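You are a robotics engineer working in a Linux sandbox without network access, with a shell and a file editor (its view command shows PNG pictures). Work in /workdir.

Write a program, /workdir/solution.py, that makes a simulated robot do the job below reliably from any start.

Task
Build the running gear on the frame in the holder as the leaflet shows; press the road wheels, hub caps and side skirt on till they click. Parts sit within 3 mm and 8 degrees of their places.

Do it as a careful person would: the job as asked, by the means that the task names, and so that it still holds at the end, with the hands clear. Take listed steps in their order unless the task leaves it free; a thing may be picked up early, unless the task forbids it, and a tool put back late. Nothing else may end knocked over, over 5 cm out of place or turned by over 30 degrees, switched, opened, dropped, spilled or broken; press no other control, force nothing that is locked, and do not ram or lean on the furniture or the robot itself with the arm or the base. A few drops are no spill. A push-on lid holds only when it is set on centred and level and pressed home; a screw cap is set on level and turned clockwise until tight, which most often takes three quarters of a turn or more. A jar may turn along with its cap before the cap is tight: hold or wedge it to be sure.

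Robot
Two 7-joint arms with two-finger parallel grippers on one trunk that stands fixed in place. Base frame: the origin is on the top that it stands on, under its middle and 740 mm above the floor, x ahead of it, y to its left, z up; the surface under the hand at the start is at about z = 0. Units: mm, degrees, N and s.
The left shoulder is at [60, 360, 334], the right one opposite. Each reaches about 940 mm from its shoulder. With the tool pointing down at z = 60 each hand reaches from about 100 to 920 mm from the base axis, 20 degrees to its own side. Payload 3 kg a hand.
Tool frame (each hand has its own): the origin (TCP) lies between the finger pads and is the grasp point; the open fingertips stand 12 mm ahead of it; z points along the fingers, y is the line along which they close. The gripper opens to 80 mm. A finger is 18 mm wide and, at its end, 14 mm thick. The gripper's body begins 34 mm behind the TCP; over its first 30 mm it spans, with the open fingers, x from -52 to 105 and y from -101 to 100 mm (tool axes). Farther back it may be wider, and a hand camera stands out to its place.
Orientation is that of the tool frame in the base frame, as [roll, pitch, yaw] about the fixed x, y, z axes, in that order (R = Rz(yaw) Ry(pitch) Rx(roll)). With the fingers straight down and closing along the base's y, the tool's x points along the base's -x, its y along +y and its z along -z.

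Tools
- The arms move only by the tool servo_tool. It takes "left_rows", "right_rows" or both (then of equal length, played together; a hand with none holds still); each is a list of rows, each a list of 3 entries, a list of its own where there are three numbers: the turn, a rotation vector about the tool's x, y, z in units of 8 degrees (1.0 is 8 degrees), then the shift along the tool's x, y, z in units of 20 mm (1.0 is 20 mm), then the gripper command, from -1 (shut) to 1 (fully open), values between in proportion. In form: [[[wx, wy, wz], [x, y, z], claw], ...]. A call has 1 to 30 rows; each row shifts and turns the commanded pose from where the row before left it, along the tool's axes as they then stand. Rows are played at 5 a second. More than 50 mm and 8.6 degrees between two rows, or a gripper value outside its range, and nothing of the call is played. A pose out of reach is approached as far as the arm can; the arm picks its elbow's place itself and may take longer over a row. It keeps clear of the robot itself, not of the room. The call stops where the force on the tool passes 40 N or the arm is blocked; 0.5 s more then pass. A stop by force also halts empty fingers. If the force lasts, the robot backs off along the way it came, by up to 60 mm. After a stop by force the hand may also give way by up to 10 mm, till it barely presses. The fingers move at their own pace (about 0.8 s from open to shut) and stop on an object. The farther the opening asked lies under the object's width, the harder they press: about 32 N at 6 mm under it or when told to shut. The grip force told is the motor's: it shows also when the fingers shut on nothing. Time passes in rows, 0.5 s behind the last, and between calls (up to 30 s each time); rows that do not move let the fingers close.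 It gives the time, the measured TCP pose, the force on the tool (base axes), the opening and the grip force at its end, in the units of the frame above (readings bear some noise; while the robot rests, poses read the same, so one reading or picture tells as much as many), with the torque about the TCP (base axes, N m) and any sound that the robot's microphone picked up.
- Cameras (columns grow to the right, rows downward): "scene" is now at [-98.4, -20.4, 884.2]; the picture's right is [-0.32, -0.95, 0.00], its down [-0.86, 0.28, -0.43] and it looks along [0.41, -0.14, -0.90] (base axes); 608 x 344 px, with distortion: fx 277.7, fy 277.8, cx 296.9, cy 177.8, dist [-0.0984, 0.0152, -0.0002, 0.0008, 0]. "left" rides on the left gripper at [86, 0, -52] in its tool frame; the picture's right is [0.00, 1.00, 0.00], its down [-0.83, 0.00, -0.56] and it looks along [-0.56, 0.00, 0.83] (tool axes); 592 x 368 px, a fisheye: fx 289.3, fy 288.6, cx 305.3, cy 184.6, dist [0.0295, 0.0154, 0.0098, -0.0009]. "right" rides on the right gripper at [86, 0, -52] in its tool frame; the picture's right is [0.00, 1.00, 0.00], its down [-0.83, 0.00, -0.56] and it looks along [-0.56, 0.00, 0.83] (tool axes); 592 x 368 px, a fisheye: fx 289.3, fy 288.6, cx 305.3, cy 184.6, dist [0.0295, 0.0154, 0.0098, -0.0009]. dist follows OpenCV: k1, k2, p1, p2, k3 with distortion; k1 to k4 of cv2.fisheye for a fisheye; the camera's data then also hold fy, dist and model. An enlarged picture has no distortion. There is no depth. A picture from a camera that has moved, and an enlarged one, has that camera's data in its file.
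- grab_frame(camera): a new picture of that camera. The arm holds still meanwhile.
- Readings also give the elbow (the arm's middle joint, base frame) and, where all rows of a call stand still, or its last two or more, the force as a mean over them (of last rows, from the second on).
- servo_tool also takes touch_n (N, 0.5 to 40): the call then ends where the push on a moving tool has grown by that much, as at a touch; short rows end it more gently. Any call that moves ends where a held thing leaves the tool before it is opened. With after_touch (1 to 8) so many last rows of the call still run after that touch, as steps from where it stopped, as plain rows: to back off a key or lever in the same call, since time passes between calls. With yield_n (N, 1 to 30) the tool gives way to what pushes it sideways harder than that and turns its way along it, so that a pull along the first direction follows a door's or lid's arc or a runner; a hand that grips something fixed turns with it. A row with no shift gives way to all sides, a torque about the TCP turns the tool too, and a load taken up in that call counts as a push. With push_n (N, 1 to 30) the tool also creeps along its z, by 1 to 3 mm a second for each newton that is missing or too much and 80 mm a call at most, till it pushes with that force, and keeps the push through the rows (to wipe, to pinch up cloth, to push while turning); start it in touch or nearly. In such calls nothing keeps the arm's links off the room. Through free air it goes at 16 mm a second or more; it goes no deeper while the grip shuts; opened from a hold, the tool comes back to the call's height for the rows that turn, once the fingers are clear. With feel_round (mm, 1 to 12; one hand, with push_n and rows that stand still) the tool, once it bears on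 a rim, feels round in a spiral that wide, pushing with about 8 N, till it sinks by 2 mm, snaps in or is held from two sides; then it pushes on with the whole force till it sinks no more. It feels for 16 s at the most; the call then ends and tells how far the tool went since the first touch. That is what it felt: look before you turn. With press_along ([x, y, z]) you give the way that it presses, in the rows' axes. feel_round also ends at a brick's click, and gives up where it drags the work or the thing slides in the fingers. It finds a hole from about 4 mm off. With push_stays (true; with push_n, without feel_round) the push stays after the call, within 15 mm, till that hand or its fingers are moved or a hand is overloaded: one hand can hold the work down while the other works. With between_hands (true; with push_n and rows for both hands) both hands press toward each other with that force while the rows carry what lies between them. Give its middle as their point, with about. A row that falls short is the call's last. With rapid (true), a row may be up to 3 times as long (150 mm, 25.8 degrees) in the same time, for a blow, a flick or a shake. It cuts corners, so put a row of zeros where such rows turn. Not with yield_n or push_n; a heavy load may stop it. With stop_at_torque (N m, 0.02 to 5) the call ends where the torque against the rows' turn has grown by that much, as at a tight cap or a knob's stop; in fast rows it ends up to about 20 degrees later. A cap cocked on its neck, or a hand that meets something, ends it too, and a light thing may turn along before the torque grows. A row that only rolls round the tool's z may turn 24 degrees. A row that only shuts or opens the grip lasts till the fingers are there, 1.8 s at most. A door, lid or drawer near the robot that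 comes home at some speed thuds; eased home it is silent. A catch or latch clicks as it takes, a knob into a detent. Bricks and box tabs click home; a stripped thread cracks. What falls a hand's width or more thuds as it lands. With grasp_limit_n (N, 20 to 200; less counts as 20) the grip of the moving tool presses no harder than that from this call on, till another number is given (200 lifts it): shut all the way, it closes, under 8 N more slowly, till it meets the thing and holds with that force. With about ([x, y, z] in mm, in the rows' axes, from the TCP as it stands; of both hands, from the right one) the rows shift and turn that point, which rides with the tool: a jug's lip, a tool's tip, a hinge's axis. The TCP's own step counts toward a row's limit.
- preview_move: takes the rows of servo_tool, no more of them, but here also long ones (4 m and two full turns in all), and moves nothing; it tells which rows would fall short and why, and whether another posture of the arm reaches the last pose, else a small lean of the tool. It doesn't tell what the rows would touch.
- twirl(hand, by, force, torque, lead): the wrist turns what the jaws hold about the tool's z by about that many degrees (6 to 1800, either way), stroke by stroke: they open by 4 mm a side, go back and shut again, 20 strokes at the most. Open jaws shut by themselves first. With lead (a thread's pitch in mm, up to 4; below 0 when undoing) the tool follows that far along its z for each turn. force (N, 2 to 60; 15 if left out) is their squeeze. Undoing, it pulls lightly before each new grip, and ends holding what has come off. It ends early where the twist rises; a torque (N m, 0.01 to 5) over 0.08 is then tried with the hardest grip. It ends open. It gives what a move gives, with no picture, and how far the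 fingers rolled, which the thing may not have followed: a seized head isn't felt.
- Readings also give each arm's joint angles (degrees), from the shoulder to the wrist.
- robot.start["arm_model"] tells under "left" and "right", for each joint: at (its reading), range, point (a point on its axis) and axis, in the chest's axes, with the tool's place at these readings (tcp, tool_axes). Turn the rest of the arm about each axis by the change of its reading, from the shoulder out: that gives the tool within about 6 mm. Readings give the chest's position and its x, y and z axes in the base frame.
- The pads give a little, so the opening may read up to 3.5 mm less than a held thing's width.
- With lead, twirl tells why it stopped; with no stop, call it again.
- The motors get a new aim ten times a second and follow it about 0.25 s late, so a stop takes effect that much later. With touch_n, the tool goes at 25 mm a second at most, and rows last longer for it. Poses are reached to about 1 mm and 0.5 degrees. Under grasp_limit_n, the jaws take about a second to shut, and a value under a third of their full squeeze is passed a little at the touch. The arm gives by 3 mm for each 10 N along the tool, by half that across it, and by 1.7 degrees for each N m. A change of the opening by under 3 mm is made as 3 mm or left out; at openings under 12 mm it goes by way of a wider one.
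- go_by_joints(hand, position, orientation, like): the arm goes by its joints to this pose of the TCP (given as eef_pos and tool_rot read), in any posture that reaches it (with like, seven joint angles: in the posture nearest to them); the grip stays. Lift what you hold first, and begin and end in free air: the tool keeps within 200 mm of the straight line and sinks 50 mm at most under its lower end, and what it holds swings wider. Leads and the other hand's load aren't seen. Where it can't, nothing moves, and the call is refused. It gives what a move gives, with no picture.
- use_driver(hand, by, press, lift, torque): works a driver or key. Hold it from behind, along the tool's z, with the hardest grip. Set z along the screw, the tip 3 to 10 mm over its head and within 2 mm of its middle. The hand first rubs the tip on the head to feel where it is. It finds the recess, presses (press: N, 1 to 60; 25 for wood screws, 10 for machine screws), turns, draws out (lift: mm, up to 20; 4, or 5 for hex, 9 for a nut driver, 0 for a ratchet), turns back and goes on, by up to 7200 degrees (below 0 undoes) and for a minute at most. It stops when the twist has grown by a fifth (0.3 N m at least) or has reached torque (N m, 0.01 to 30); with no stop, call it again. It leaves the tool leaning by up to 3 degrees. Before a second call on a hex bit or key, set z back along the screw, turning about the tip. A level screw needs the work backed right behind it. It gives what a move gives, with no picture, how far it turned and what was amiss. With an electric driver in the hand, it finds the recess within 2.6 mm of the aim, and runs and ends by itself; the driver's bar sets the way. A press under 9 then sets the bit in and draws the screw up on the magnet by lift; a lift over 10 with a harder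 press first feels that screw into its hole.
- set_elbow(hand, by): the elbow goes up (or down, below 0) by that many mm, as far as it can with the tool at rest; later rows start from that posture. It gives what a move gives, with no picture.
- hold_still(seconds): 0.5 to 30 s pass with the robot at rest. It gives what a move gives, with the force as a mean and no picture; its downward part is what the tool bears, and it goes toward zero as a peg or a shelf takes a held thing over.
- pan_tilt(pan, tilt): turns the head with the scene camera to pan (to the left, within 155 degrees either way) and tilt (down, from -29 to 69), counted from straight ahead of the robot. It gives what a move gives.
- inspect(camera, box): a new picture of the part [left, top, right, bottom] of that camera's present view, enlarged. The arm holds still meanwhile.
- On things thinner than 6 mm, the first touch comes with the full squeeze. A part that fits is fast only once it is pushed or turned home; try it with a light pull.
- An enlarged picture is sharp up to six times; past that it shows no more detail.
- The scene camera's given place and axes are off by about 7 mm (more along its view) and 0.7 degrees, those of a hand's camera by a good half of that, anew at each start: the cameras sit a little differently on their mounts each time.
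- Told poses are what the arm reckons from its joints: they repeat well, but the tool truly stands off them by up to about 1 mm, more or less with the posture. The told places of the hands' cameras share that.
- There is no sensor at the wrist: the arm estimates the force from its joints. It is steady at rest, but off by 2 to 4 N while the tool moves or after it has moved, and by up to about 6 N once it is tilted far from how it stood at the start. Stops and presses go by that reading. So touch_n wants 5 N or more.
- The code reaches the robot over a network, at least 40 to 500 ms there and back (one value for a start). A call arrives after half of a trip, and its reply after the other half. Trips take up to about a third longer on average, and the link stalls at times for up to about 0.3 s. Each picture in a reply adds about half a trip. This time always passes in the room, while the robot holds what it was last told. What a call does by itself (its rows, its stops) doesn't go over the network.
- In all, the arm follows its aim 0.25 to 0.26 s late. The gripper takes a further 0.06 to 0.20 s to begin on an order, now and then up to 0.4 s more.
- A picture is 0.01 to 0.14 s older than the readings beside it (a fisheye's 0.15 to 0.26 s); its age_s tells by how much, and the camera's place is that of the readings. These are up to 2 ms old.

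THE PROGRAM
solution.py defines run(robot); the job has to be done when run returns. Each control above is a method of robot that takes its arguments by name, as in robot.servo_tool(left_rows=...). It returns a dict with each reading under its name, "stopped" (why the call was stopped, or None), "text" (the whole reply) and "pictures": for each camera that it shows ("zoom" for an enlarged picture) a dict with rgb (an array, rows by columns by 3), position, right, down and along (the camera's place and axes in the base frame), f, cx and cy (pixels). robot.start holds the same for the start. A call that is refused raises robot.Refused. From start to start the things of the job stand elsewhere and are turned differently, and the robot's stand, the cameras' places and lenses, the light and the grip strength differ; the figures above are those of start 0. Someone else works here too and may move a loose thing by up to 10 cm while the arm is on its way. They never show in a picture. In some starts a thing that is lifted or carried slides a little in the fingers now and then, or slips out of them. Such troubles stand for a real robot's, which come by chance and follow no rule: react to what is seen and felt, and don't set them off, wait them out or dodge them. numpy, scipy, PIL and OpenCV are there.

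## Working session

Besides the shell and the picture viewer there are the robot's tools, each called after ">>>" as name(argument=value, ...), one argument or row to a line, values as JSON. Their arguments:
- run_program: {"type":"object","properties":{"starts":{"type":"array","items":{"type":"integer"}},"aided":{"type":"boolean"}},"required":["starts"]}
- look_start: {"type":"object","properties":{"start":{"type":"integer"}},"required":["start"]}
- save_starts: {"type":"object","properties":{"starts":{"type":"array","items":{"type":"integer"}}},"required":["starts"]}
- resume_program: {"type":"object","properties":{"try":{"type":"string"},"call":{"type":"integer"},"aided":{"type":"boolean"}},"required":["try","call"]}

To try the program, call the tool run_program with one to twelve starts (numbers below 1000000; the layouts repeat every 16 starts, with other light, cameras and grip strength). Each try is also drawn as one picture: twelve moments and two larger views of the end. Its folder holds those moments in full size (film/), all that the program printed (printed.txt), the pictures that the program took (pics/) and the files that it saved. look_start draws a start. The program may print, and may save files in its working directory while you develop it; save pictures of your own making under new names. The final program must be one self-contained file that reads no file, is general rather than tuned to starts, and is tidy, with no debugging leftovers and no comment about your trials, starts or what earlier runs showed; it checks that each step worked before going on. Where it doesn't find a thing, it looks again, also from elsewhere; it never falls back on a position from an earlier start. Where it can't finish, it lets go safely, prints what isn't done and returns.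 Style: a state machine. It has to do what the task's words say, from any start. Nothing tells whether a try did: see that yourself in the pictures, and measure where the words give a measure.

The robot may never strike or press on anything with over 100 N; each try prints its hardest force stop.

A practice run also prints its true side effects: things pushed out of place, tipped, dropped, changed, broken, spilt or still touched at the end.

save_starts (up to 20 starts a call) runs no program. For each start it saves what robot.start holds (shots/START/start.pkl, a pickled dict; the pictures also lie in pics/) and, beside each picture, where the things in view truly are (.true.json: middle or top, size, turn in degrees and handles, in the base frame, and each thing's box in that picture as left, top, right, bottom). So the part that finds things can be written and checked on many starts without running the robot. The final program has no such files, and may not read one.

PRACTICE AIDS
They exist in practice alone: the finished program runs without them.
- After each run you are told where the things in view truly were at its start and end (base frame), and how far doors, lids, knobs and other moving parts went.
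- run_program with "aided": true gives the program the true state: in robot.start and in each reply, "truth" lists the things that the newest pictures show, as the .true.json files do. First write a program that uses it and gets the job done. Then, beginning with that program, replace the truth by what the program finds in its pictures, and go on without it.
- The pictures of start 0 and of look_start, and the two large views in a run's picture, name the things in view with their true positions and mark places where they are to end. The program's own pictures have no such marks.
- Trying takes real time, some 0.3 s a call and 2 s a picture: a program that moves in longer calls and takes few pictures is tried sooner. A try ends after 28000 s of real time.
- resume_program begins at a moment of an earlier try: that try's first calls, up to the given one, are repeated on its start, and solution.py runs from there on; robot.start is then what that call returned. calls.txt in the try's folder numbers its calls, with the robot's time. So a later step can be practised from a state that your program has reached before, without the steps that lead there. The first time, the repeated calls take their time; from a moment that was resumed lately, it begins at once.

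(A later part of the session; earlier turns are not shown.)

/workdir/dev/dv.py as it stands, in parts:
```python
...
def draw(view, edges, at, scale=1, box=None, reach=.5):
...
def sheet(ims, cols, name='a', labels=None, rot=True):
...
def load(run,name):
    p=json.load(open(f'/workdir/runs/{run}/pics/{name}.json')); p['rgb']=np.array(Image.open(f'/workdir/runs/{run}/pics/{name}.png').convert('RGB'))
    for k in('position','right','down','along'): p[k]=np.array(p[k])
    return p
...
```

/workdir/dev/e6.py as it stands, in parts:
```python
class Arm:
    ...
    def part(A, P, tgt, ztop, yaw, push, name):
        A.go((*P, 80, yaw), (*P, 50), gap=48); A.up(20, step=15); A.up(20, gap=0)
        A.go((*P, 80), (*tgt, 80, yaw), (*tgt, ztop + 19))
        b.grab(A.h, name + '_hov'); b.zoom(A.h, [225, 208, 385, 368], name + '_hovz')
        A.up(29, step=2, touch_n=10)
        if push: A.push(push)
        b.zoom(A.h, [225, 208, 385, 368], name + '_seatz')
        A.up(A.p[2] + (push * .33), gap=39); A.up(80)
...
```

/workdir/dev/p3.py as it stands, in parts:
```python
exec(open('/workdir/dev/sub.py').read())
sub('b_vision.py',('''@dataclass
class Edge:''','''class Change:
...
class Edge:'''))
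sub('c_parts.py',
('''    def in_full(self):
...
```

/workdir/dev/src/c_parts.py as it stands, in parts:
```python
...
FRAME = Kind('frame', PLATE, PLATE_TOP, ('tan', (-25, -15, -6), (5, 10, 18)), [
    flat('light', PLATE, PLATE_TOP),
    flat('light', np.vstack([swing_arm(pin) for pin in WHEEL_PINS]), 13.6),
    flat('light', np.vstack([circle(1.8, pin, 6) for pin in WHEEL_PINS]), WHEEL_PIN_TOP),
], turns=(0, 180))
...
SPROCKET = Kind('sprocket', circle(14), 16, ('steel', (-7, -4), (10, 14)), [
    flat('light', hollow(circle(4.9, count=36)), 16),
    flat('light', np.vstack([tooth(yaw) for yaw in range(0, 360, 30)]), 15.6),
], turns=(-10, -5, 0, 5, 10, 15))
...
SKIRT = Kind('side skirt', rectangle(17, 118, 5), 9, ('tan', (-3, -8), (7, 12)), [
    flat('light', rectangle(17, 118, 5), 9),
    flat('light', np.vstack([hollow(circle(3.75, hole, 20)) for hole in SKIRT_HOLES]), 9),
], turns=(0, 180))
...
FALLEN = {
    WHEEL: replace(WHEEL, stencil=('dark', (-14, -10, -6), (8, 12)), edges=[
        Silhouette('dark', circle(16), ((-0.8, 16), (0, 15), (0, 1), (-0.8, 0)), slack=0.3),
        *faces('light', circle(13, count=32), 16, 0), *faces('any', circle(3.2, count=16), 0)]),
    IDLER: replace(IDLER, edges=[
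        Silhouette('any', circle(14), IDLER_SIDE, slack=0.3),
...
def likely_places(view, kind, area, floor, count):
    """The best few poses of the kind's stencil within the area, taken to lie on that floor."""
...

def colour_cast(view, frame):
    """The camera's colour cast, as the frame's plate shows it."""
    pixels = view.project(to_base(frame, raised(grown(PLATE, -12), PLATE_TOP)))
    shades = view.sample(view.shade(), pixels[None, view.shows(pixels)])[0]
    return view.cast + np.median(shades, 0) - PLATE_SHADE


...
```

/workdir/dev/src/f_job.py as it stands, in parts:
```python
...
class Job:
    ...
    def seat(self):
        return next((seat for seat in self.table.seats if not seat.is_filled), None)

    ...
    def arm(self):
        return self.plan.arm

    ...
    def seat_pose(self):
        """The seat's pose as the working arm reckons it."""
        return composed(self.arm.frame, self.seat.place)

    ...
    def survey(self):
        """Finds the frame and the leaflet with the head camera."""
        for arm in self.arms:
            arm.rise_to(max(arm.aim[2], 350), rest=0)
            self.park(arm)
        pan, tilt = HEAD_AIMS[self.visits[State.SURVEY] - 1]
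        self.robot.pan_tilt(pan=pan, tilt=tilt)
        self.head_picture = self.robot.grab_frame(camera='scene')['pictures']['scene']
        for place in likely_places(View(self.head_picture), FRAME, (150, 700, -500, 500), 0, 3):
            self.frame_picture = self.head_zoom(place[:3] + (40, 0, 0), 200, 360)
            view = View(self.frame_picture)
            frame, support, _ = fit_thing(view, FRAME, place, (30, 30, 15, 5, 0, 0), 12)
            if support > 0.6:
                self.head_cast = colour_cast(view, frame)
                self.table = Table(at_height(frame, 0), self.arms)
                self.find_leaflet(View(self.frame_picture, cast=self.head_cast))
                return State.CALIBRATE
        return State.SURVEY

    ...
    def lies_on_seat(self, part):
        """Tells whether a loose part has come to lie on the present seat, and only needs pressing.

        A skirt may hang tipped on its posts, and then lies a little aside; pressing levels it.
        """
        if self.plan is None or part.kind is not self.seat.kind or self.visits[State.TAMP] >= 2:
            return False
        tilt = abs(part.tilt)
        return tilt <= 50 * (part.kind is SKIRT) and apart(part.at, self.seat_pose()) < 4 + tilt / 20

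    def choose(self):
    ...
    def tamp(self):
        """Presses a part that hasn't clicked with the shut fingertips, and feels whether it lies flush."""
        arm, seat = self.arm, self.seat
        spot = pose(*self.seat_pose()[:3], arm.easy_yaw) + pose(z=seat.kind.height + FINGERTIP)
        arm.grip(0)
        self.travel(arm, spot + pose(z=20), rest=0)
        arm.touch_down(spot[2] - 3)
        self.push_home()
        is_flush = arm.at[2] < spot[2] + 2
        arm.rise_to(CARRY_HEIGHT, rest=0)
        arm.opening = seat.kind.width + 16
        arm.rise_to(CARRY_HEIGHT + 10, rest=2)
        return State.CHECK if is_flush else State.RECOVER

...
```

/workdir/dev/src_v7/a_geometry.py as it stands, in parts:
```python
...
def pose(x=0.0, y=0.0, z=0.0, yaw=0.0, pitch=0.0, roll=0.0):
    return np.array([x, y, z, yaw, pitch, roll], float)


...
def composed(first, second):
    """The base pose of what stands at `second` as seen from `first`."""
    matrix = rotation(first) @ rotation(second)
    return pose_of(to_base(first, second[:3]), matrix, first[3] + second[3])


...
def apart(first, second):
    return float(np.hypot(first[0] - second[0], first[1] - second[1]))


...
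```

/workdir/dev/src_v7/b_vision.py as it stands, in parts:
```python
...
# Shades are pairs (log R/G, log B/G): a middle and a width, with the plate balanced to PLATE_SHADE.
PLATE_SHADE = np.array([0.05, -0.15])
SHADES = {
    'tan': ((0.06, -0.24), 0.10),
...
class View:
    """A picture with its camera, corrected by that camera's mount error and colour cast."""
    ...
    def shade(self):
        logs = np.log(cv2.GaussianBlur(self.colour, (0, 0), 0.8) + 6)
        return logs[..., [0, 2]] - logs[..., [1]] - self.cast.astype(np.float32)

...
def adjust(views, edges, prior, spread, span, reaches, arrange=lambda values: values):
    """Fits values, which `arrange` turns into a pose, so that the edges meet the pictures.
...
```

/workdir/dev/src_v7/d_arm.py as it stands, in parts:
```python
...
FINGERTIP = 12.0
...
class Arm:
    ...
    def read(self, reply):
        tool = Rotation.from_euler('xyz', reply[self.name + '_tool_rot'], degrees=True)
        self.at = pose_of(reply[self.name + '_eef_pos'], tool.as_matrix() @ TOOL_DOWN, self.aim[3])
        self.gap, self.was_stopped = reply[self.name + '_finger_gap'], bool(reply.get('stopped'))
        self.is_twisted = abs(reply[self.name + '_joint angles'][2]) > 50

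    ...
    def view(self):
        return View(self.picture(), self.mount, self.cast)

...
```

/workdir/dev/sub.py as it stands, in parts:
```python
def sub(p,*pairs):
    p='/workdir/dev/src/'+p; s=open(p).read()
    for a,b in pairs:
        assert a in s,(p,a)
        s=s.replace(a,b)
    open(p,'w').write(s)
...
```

```bash
cd /workdir; python3 - <<'E'
exec(open('dev/sub.py').read())
sub('b_vision.py',
("PLATE_SHADE = np.array([0.05, -0.15])\n", "PLATE_SHADE, WHITE_SHADE = np.array([0.05, -0.15]), np.array([-0.01, 0.04])\n"))
sub('c_parts.py',
('''def colour_cast(view, frame):
''', '''def rough_cast(view):
    """The camera's colour cast, as the brightest things show it: the arms, the walls and the leaflet."""
    light = view.colour.mean(-1) * (view.colour.max(-1) < 250)
    return view.cast + np.median(view.shade()[light >= np.percentile(light, 75)], 0) - WHITE_SHADE


def colour_cast(view, frame):
'''))
sub('f_job.py',
("""        for place in likely_places(View(self.head_picture), FRAME, (150, 700, -500, 500), 0, 3):
""", """        wide = View(self.head_picture, cast=rough_cast(View(self.head_picture)))
        for place in likely_places(wide, FRAME, (150, 700, -500, 500), 0, 6):
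"""),
("""        spot = pose(*self.seat_pose()[:3], arm.easy_yaw) + pose(z=seat.kind.height + FINGERTIP)
""", """        top = max(seat.place[2] + seat.kind.height, seat.entry)
        spot = pose(*self.seat_pose()[:2], top + FINGERTIP, arm.easy_yaw)
"""),
("""        tilt = abs(part.tilt)
        return tilt <= 50 * (part.kind is SKIRT) and apart(part.at, self.seat_pose()) < 4 + tilt / 20
""", """        tilt, place = abs(part.tilt), self.seat_pose()
        is_near = apart(part.at, place) < 4 + tilt / 20 and part.at[2] < place[2] + 6
        return is_near and tilt <= 50 * (part.kind is SKIRT)
"""))
E
sed -i 's/finally: _pk.dump(\(.*\)| {.scene.: (job.table.frame,/finally: _pk.dump(\1| {"scene": (job.table and job.table.frame,/' dev/dbg.py; tail -1 dev/dbg.py
cat > dev/t46.py <<'E'
exec(open('/workdir/dev/dv.py').read())
EX=pickle.load(open('/workdir/runs/055_start8024/exams.pkl','rb'))
ims=[]
for e in (EX[0],EX[4]):
    vs=[View(p,e['mount'],e['cast']) for p in e['views']]; t=e['truth']
    def arrange(values):
        middle = pose(z=8)
        return composed(composed(values * (1, 1, 1, 1, 0, 1), middle + pose(pitch=values[4])), -middle)
    best=None
    for yaw in range(0,360,45):
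        f=adjust(vs,FALLEN[SPROCKET].edges,pose(*(np.array(t['centre'])-(0,0,8)),yaw,90),(20,20,15,30,30,0),0,(6,4,3,2,1,.6),arrange)
        if best is None or f[1]>best[1]: best=f
    print(e['place'],t['centre'],best)
    for v in vs: ims.append(draw(v,FALLEN[SPROCKET].edges,arrange(best[0]),1,400))
sheet(ims,3,rot=False)
E
python3 dev/t46.py
```

```text
    finally: _pk.dump({a.name: (a.frame, a.mount, a.cast) for a in job.arms} | {"scene": (job.table and job.table.frame, job.head_mount, job.head_cast)}, open('cal.pkl', 'wb'))
[ 398.18 -116.39   13.      0.      0.      0.  ] [401.0, -119.0, 28.0] (array([ 400.58, -120.77,   20.82,   -7.05,   89.31,    0.  ]), np.float32(0.61415404), 0.543859649122807)
[ 398.18 -116.39   13.      0.      0.      0.  ] [401.0, -119.0, 28.0] (array([ 400.52, -120.54,   20.84,   -8.34,   89.76,    0.  ]), np.float32(0.6192344), 0.543859649122807)/workdir/dev/t46.py:8: UserWarning: Gimbal lock detected. Setting third angle to zero since it is not possible to uniquely determine all angles.
  return composed(composed(values * (1, 1, 1, 1, 0, 1), middle + pose(pitch=values[4])), -middle)
```

View /workdir/pics/a.png

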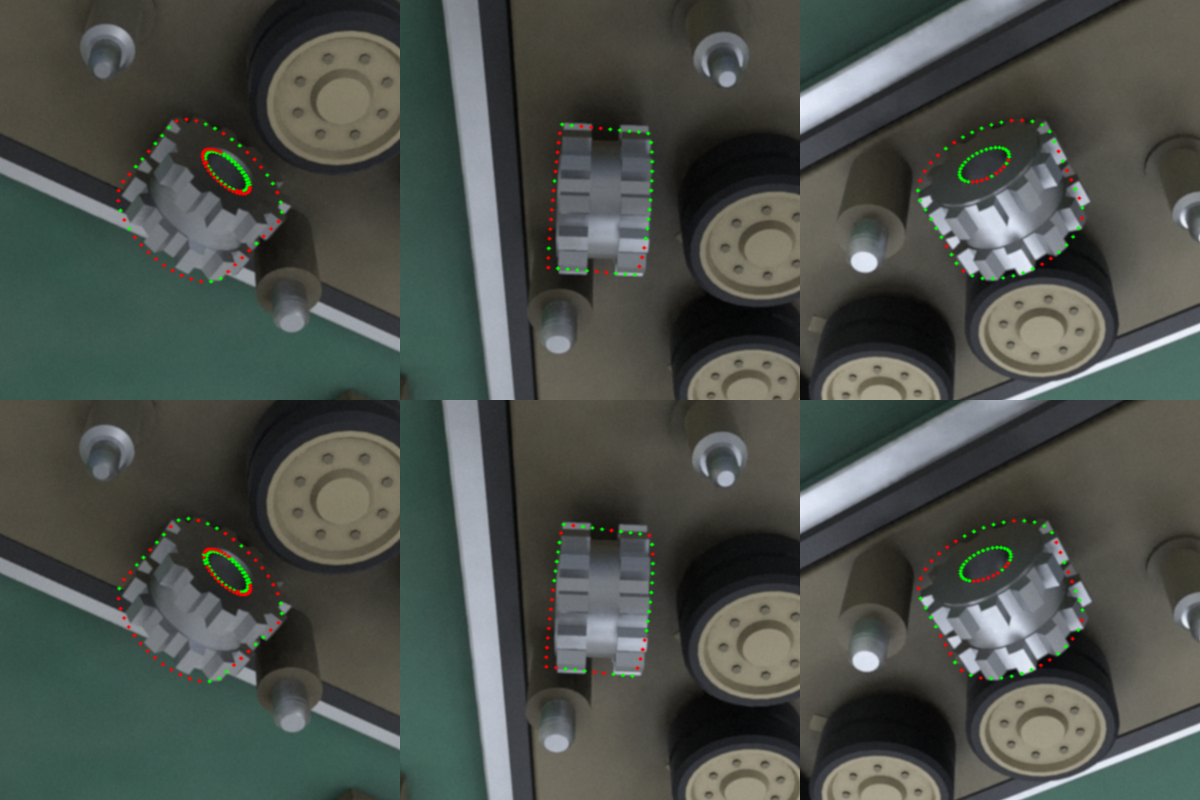

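```bash
cd /workdir && ls dev runs | tail -90 && awk 'length>108' dev/src/*.py && wc -l dev/src/*.py && cat dev/mk.sh
```

```text
039_start1606
039_start1607
039_start1608
039_start1609
039_start1610
039_start1611
040_start1607
041_start1607
041_start1612
041_start1613
041_start1614
041_start1615
041_start2400
041_start2407
041_start2410
041_start2412
041_start2413
041_start2415
041_start2423
042_start1613
043_start1613
044_start1613
045_start1613
046_start1613
047_start1607
047_start1613
047_start3200
047_start3211
048_start4800
048_start4801
048_start4802
048_start4803
048_start4804
048_start4805
048_start4806
048_start4807
048_start4808
048_start4809
048_start4810
048_start4811
049_start4807
049_start4812
049_start4813
049_start4814
049_start4815
049_start6400
049_start6401
049_start6402
049_start6403
049_start6404
049_start6405
049_start6406
050_start4814
051_start4814
052_start8000
052_start8001
052_start8002
052_start8003
052_start8004
052_start8005
052_start8006
052_start8007
053_start8005
053_start8008
053_start8009
053_start8010
053_start8011
053_start8012
054_start9600
054_start9601
054_start9602
054_start9603
054_start9604
054_start9605
054_start9606
054_start9607
054_start9608
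054_start9609
054_start9610
054_start9611
055_start8016
055_start8018
055_start8020
055_start8024
055_start8025
055_start8026
055_start8028
055_start8029
055_start8030
055_start8031
  113 dev/src/a_geometry.py
  250 dev/src/b_vision.py
  302 dev/src/c_parts.py
  162 dev/src/d_arm.py
  435 dev/src/e_table.py
  619 dev/src/f_job.py
 1881 total
cd /workdir; cat dev/src/[a-f]_*.py "$@" > solution.py; python3 -m pyflakes solution.py 2>/dev/null; python3 -c "import ast;ast.parse(open('solution.py').read())"
```

```bash
cd /workdir && diff -r dev/src_v7 dev/src
```

```text
diff -r dev/src_v7/b_vision.py dev/src/b_vision.py
6c6
< PLATE_SHADE = np.array([0.05, -0.15])
---
> PLATE_SHADE, WHITE_SHADE = np.array([0.05, -0.15]), np.array([-0.01, 0.04])
diff -r dev/src_v7/c_parts.py dev/src/c_parts.py
54a55,62
>     def facing(self):
>         return rotation(self.at) @ rotation(pose(pitch=self.tilt))[:, 2]
> 
>     def face_as(self, earlier):
>         """A small part on its side hardly shows which face is which; it is taken not to have spun round."""
>         if self.kind.is_round and abs(self.facing()[2]) < 0.5 and self.facing() @ earlier.facing() < -0.5:
>             self.tilt = wrapped(self.tilt + 180)
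> 
256a265,270
> 
> 
> def rough_cast(view):
>     """The camera's colour cast, as the brightest things show it: the arms, the walls and the leaflet."""
>     light = view.colour.mean(-1) * (view.colour.max(-1) < 250)
>     return view.cast + np.median(view.shade()[light >= np.percentile(light, 75)], 0) - WHITE_SHADE
diff -r dev/src_v7/e_table.py dev/src/e_table.py
349,350c349,351
<         at = bench_for(plan.arm, pitch, PITCHES[-1] if trial.tilt > TIPS_BACK else 0)
<         if at is not None:
---
>         stays_upside_down = trial.tilt > TIPS_BACK
>         at = bench_for(plan.arm, pitch, PITCHES[-1] * stays_upside_down)
>         if at is not None and not (stays_upside_down and apart(at, part.at) < 20):
diff -r dev/src_v7/f_job.py dev/src/f_job.py
224c224,225
<         for place in likely_places(View(self.head_picture), FRAME, (150, 700, -500, 500), 0, 3):
---
>         wide = View(self.head_picture, cast=rough_cast(View(self.head_picture)))
>         for place in likely_places(wide, FRAME, (150, 700, -500, 500), 0, 6):
312a314,315
>         if self.plan:
>             part.face_as(self.plan.part)
340,341c343,345
<         tilt = abs(part.tilt)
<         return tilt <= 50 * (part.kind is SKIRT) and apart(part.at, self.seat_pose()) < 4 + tilt / 20
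---
>         tilt, place = abs(part.tilt), self.seat_pose()
>         is_near = apart(part.at, place) < 4 + tilt / 20 and part.at[2] < place[2] + 6
>         return is_near and tilt <= 50 * (part.kind is SKIRT)
539c543,544
<         spot = pose(*self.seat_pose()[:3], arm.easy_yaw) + pose(z=seat.kind.height + FINGERTIP)
---
>         top = max(seat.place[2] + seat.kind.height, seat.entry)
>         spot = pose(*self.seat_pose()[:2], top + FINGERTIP, arm.easy_yaw)
571c576
<         plan.part = Part(part.kind, at)
---
>         plan.part = Part(part.kind, at, part.tilt)
```

```bash
cd /workdir && cat dev/src/a_geometry.py dev/src/b_vision.py
```

```text
"""Builds the running gear of a model tank on the side frame in its holder.

The order is the leaflet's: road wheels, idler and sprocket, hub caps, track, side skirt.
Units are mm, degrees and N. A pose is (x, y, z, yaw, pitch, roll) in the base frame.
A part's origin is the middle of its underside. The frame's origin lies on the table under
its middle, with y toward its front and x toward its posts.
"""
from collections import Counter
from dataclasses import dataclass, replace
from enum import Enum, auto
from functools import cache
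from itertools import islice, product, starmap

import cv2
import numpy as np
from scipy.linalg import null_space
from scipy.spatial.transform import Rotation


# ------------------------------------------------------------------ geometry

def pose(x=0.0, y=0.0, z=0.0, yaw=0.0, pitch=0.0, roll=0.0):
    return np.array([x, y, z, yaw, pitch, roll], float)


def rotation(at):
    return Rotation.from_euler('ZYX', at[3:], degrees=True).as_matrix()


def wrapped(angle, period=360.0):
    return (angle + period / 2) % period - period / 2


def pose_of(position, matrix, near_yaw):
    yaw, pitch, roll = Rotation.from_matrix(matrix).as_euler('ZYX', degrees=True)
    return pose(*position, near_yaw + wrapped(yaw - near_yaw), pitch, roll)


def to_base(at, points):
    return np.asarray(points, float) @ rotation(at).T + at[:3]


def to_local(at, points):
    return (np.asarray(points, float) - at[:3]) @ rotation(at)


def composed(first, second):
    """The base pose of what stands at `second` as seen from `first`."""
    matrix = rotation(first) @ rotation(second)
    return pose_of(to_base(first, second[:3]), matrix, first[3] + second[3])


def inverted(at):
    return pose_of(to_local(at, np.zeros(3)), rotation(at).T, -at[3])


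def at_height(at, z):
    return pose(at[0], at[1], z, *at[3:])


def apart(first, second):
    return float(np.hypot(first[0] - second[0], first[1] - second[1]))


# A contour is an array of rows (x, y, nx, ny): points with their outward normals.

def circle(radius, centre=(0, 0), count=48, between=(0, 360)):
    angles = np.radians(between[0] + (np.arange(count) + 0.5) / count * (between[1] - between[0]))
    normals = np.column_stack([np.cos(angles), np.sin(angles)])
    return np.hstack([centre + radius * normals, normals])


def segment(start, end, spacing):
    """A straight side; its outside lies to the right of the way from start to end."""
    start, way = np.asarray(start, float), np.subtract(end, start)
    length = np.hypot(*way)
    count = max(2, round(length / spacing))
    points = start + (np.arange(count)[:, None] + 0.5) / count * way
    return np.hstack([points, np.tile([way[1] / length, -way[0] / length], (count, 1))])


def rectangle(half_x, half_y, spacing):
    corners = [(half_x, -half_y), (half_x, half_y), (-half_x, half_y), (-half_x, -half_y)]
    return np.vstack([segment(corners[i - 1], corners[i], spacing) for i in range(4)])


def belt(pulleys, spacing):
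    """The taut loop round circles (x, y, radius) that are listed anticlockwise."""
    headings = []
    for (x0, y0, r0), (x1, y1, r1) in zip(pulleys, pulleys[1:] + pulleys[:1]):
        spread = np.arccos((r0 - r1) / np.hypot(x1 - x0, y1 - y0))
        headings.append(np.arctan2(y1 - y0, x1 - x0) - spread)
    pieces = []
    for i, (x, y, radius) in enumerate(pulleys):
        wrap = (headings[i] - headings[i - 1]) % (2 * np.pi)
        between = np.degrees([headings[i - 1], headings[i - 1] + wrap])
        pieces.append(circle(radius, (x, y), max(1, round(2 * wrap * radius / spacing)), between))
        normal = np.array([np.cos(headings[i]), np.sin(headings[i])])
        x1, y1, r1 = pulleys[(i + 1) % len(pulleys)]
        pieces.append(segment((x, y) + radius * normal, (x1, y1) + r1 * normal, spacing))
    return np.vstack(pieces)


def hollow(contour):
    return contour * [1, 1, -1, -1]


def grown(contour, by):
    return np.hstack([contour[:, :2] + by * contour[:, 2:], contour[:, 2:]])


def raised(contour, z):
    return np.column_stack([contour[:, :2], np.broadcast_to(z, len(contour))])


# ------------------------------------------------------------------ pictures

# Shades are pairs (log R/G, log B/G): a middle and a width, with the plate balanced to PLATE_SHADE.
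PLATE_SHADE, WHITE_SHADE = np.array([0.05, -0.15]), np.array([-0.01, 0.04])
SHADES = {
    'tan': ((0.06, -0.24), 0.10),
    'olive': ((-0.19, -0.29), 0.14),
    'steel': ((-0.03, 0.05), 0.14),
    'blue': ((-0.40, 0.62), 0.25),
    'red': ((0.55, 0.10), (0.25, 0.8)),
}
DEEPEST_SHADE = (0.55, 0.62)


class View:
    """A picture with its camera, corrected by that camera's mount error and colour cast."""

    def __init__(self, picture, mount=np.zeros(6), cast=np.zeros(2)):
        self.picture, self.cast, self.channels = picture, cast, {}
        self.colour = cv2.GaussianBlur(picture['rgb'].astype(np.float32), (0, 0), 0.6)
        self.size = np.array(self.colour.shape[1::-1])
        self.focal = np.array([picture['f'], picture.get('fy', picture['f'])])
        self.centre = np.array([picture['cx'], picture['cy']])
        self.remount(mount)

    def remount(self, mount):
        axes = np.array([self.picture[name] for name in ('right', 'down', 'along')], float)
        self.origin = self.picture['position'] + mount[:3] @ axes
        self.axes = rotation(mount) @ axes

    def project(self, points):
        """Pixels of base points; those behind the lens land far outside the picture."""
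        x, y, z = np.moveaxis((points - self.origin) @ self.axes.T, -1, 0)
        lens = self.picture.get('dist')
        if self.picture.get('model') == 'fisheye':
            radius = np.hypot(x, y) + 1e-9
            angle = np.minimum(np.arctan2(radius, z), 1.5)
            gain = angle * np.polyval([*lens[::-1], 1], angle ** 2) / radius
            u, v = x * gain, y * gain
        else:
            u, v = x / np.maximum(z, 1e-3), y / np.maximum(z, 1e-3)
            if lens is not None:
                k1, k2, p1, p2, k3 = lens
                square = np.minimum(u * u + v * v, 3.0)
                gain = np.polyval([k3, k2, k1, 1], square)
                u, v = (u * gain + 2 * p1 * u * v + p2 * (square + 2 * u * u),
                        v * gain + 2 * p2 * u * v + p1 * (square + 2 * v * v))
        return np.stack([u, v], -1) * self.focal + self.centre

    def shows(self, pixels, margin=4):
        return ((pixels > margin) & (pixels < self.size - 1 - margin)).all(-1)

    def shade(self):
        logs = np.log(cv2.GaussianBlur(self.colour, (0, 0), 0.8) + 6)
        return logs[..., [0, 2]] - logs[..., [1]] - self.cast.astype(np.float32)

    def channel(self, name):
        """An image that drops by about 1 where one leaves a region of that name.

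        The one named 'any' has three layers, and changes by about 1 at any clear edge.
        """
        if name not in self.channels:
            if name in SHADES:
                middle, width = SHADES[name]
                offset = (np.minimum(self.shade(), DEEPEST_SHADE) - middle) / width
                image = np.exp(-0.5 * (offset ** 2).sum(-1))
            elif name == 'any':
                image = np.log(self.colour + 6) / 0.5
            else:
                image = np.log(self.colour.mean(-1) + 6) / (0.35 if name == 'light' else -0.35)
            self.channels[name] = image.astype(np.float32)
        return self.channels[name]

    @staticmethod
    def sample(image, pixels):
        pixels = np.clip(pixels, -1e4, 1e4).astype(np.float32)
        return cv2.remap(image, pixels, None, cv2.INTER_LINEAR, borderMode=cv2.BORDER_REPLICATE)

    def plan(self, name, area, z, step):
        """A channel as seen from straight above over area (x0, x1, y0, y1) at height z."""
        x, y = np.meshgrid(np.arange(*area[:2], step), np.arange(*area[2:], step), indexing='ij')
        pixels = self.project(np.stack([x, y, np.full(x.shape, z)], -1))
        return self.sample(self.channel(name), pixels), self.shows(pixels), np.stack([x, y], -1)


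class Change:
    """What a fixed camera's views show now and didn't show earlier, but for some known balls."""

    def __init__(self, views, earlier_views, balls):
        self.pairs, self.balls, self.origin = list(zip(views, earlier_views)), balls, views[0].origin

    def plan(self, name, area, z, step):
        total, count = 0, 0
        for now, earlier in self.pairs:
            image, shown, places = now.plan(name, area, z, step)
            total, count = total + shown * (image - earlier.plan(name, area, z, step)[0]), count + shown
        for middle, radius in self.balls:
            total[np.linalg.norm(places - along_ray(self, middle, z)[:2], axis=-1) < radius] = 0
        return np.maximum(total / np.maximum(count, 1), 0).astype(np.float32), count > 0, places


def along_ray(view, point, z):
    """The point at the height z that the view shows in the same place."""
    return point + (point - view.origin) * (z - point[2]) / (point[2] - view.origin[2])


@dataclass
class Edge:
    """A level contour of a part, swept along a convex profile of (outward, height) corners.

    It shows from above, or from below if it faces down. A crease lies between a top and a wall,
    and shows only where the wall faces the eye. The slack is how true it is to the real part.
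    """
    channel: str
    contour: np.ndarray
    profile: tuple
    is_crease: bool = False
    facing: int = 1
    slack: float = 0.12

    def seen_from(self, eye):
        """The points that show, in the part's frame, with the ways along the edge and outward."""
        out, z = np.array(self.profile, float).T
        toward = ((eye[:2] - self.contour[:, :2]) * self.contour[:, 2:]).sum(1)
        corner = np.argmax((out - toward[:, None]) / np.maximum(eye[2] - z, 1), axis=1)
        shown = (toward > 0.2 * eye[2]) | (not self.is_crease)
        shown &= self.facing * (eye[2] - z[0]) > 0.2 * np.linalg.norm(eye)
        points = raised(grown(self.contour, out[corner, None]), z[corner])[shown]
        outward = raised(self.contour[shown, 2:], 0.0)
        return points, np.cross(outward, [0, 0, 1]), outward


class Silhouette(Edge):
    """The outline of a convex body, from whichever side it is seen."""

    def seen_from(self, eye):
        corners = np.vstack([raised(grown(self.contour, out), z) for out, z in self.profile])
        ahead = (corners - eye).mean(0, keepdims=True)
        spots = (corners - eye) @ null_space(ahead) / ((corners - eye) @ ahead.T)
        ring = cv2.convexHull(spots.astype(np.float32), returnPoints=False)[:, 0]
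        ring = np.append(ring, ring[0])
        run = np.cumsum(np.linalg.norm(spots[ring] - spots[np.roll(ring, 1)], axis=1))
        marks = np.linspace(0, run[-1], len(self.contour), endpoint=False)
        points = np.column_stack([np.interp(marks, run, values) for values in corners[ring].T])
        return points, np.roll(points, 1, 0) - np.roll(points, -1, 0), points - corners.mean(0)


class Tracing:
    """Where a picture shows one edge of a part that is taken to stand at a given pose."""

    def __init__(self, view, edge, at):
        points, along, outward = edge.seen_from(to_local(at, view.origin))
        shown = view.shows(view.project(to_base(at, points)))
        self.view, self.edge, self.points = view, edge, points[shown]
        along, outward = (view.project(to_base(at, self.points + 0.1 * way[shown])) - self.pixels(at)
                          for way in (along, outward))
        self.along = along / np.linalg.norm(along, axis=1, keepdims=True)
        normals = self.along[:, ::-1] * [1, -1]
        self.normals = normals * np.sign((normals * outward).sum(1, keepdims=True))
        self.scale = view.focal[0] / np.linalg.norm(to_base(at, self.points) - view.origin, axis=1)

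    def pixels(self, at):
        return self.view.project(to_base(at, self.points))

    def contrast(self, pixels, span):
        """How much the channel drops across the edge at each of the pixels, from 0 to 1."""
        image, step = self.view.channel(self.edge.channel), (self.normals * span[:, None])[:, None]
        drop = self.view.sample(image, pixels - step) - self.view.sample(image, pixels + step)
        return np.clip(np.linalg.norm(drop, axis=-1) if image.ndim == 3 else drop, 0, 1)

    def follow(self, at, reach):
        """Finds the sharpest fitting edge within reach (mm) of each point."""
        start, limit = self.pixels(at), np.maximum(reach * self.scale, 1.6)
        offsets = np.arange(-np.ceil(limit.max()) - 1.5, np.ceil(limit.max()) + 1.6, 0.5)
        line = start[:, None] + offsets[:, None] * self.normals[:, None]
        colours = sum(self.view.sample(self.view.colour, line + side * self.along[:, None])
                      for side in (-1, 0, 1))
        slope = np.linalg.norm(colours[:, 2:] - colours[:, :-2], axis=-1)
        before, here, after = slope[:, :-2], slope[:, 1:-1], slope[:, 2:]
        offsets, line = offsets[2:-2], line[:, 2:-2]
        contrast = self.contrast(line, np.clip(0.3 * self.scale, 1.7, 3.0))
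        nearness = np.clip(1.5 - np.abs(offsets) / limit[:, None], 0, 1)
        worth = (here >= before) & (here > after) & (nearness > 0.5)
        worth = worth * contrast * nearness * np.sqrt(here)
        best = np.arange(len(start)), worth.argmax(1)
        bend = np.minimum(before - 2 * here + after, -1e-6)[best]
        offset = offsets[best[1]] + 0.25 * np.clip((before - after)[best] / bend, -1, 1)
        self.targets = start + offset[:, None] * self.normals
        self.trust = (worth[best] > 0) * np.clip(4 * contrast[best] - 0.6, 0, 1)
        return self

    def misfit(self, at):
        """The distance of each point from its edge, in units of the expected error."""
        miss = ((self.pixels(at) - self.targets) * self.normals).sum(1)
        return miss / np.hypot(0.35, self.edge.slack * self.scale)


def tracings(view, edges, at):
    every = (Tracing(view, edge, at) for edge in edges)
    return [tracing for tracing in every if len(tracing.points)]


def best_shift(view, edges, at, span):
    """The pose within span (mm) of `at`, at its height and turn, where the edges fit best."""
    ticks, step = np.linspace(-span, span, 21, retstep=True)
    shifts = np.stack(np.meshgrid(ticks, ticks, [0.0]), -1).reshape(-1, 3)
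    score = -1e-3 * np.linalg.norm(shifts, axis=1)
    for tracing in tracings(view, edges, at):
        pixels = view.project(to_base(at, tracing.points)[:, None] + shifts)
        score += tracing.contrast(pixels, np.maximum(0.7 * step * tracing.scale, 1.5)).sum(0)
    return at + pose(*shifts[np.argmax(score)])


def adjust(views, edges, prior, spread, span, reaches, arrange=lambda values: values):
    """Fits values, which `arrange` turns into a pose, so that the edges meet the pictures.

    Each picture is first searched within span (mm); then the edges are followed within each
    of the reaches in turn. Values with a spread of 0 stay at their prior. Returns the values,
    the share of the points in view that lie on an edge, and the share that is in view.
    """
    values, free = np.array(prior, float), np.flatnonzero(spread)
    weight = 1 / np.square(np.asarray(spread, float)[free])
    for reach in reaches:
        at, traced = arrange(values), []
        for view in views:
            start = best_shift(view, edges, at, span) if span else at
            traced += [tracing.follow(start, reach) for tracing in tracings(view, edges, start)]
        if not traced:
            return values, 0.0, 0.0

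        def misfits(trial):
            trial_at = arrange(trial)
            return np.concatenate([tracing.misfit(trial_at) for tracing in traced])

        misfit, trust = misfits(values), np.concatenate([tracing.trust for tracing in traced])
        nudges = 0.01 * np.eye(len(values))[free]
        slopes = np.column_stack([(misfits(values + nudge) - misfit) / 0.01 for nudge in nudges])
        change = np.zeros(len(free))
        for tolerance in np.geomspace(5 * (reach + span), 2.5, 8):
            say = trust / (1 + ((misfit + slopes @ change) / tolerance) ** 2) ** 2
            weighted = slopes.T * say * min(1, 30 / len(say))
            pull = weighted @ misfit + weight * (values - prior)[free]
            change = -np.linalg.solve(weighted @ slopes + np.diag(weight), pull)
        values[free] += change
        span = 0
    arrange(values)
    support = np.mean(trust * (np.abs(misfit + slopes @ change) < 2.5))
    return values, support, len(trust) / len(views) / sum(len(edge.contour) for edge in edges)
```

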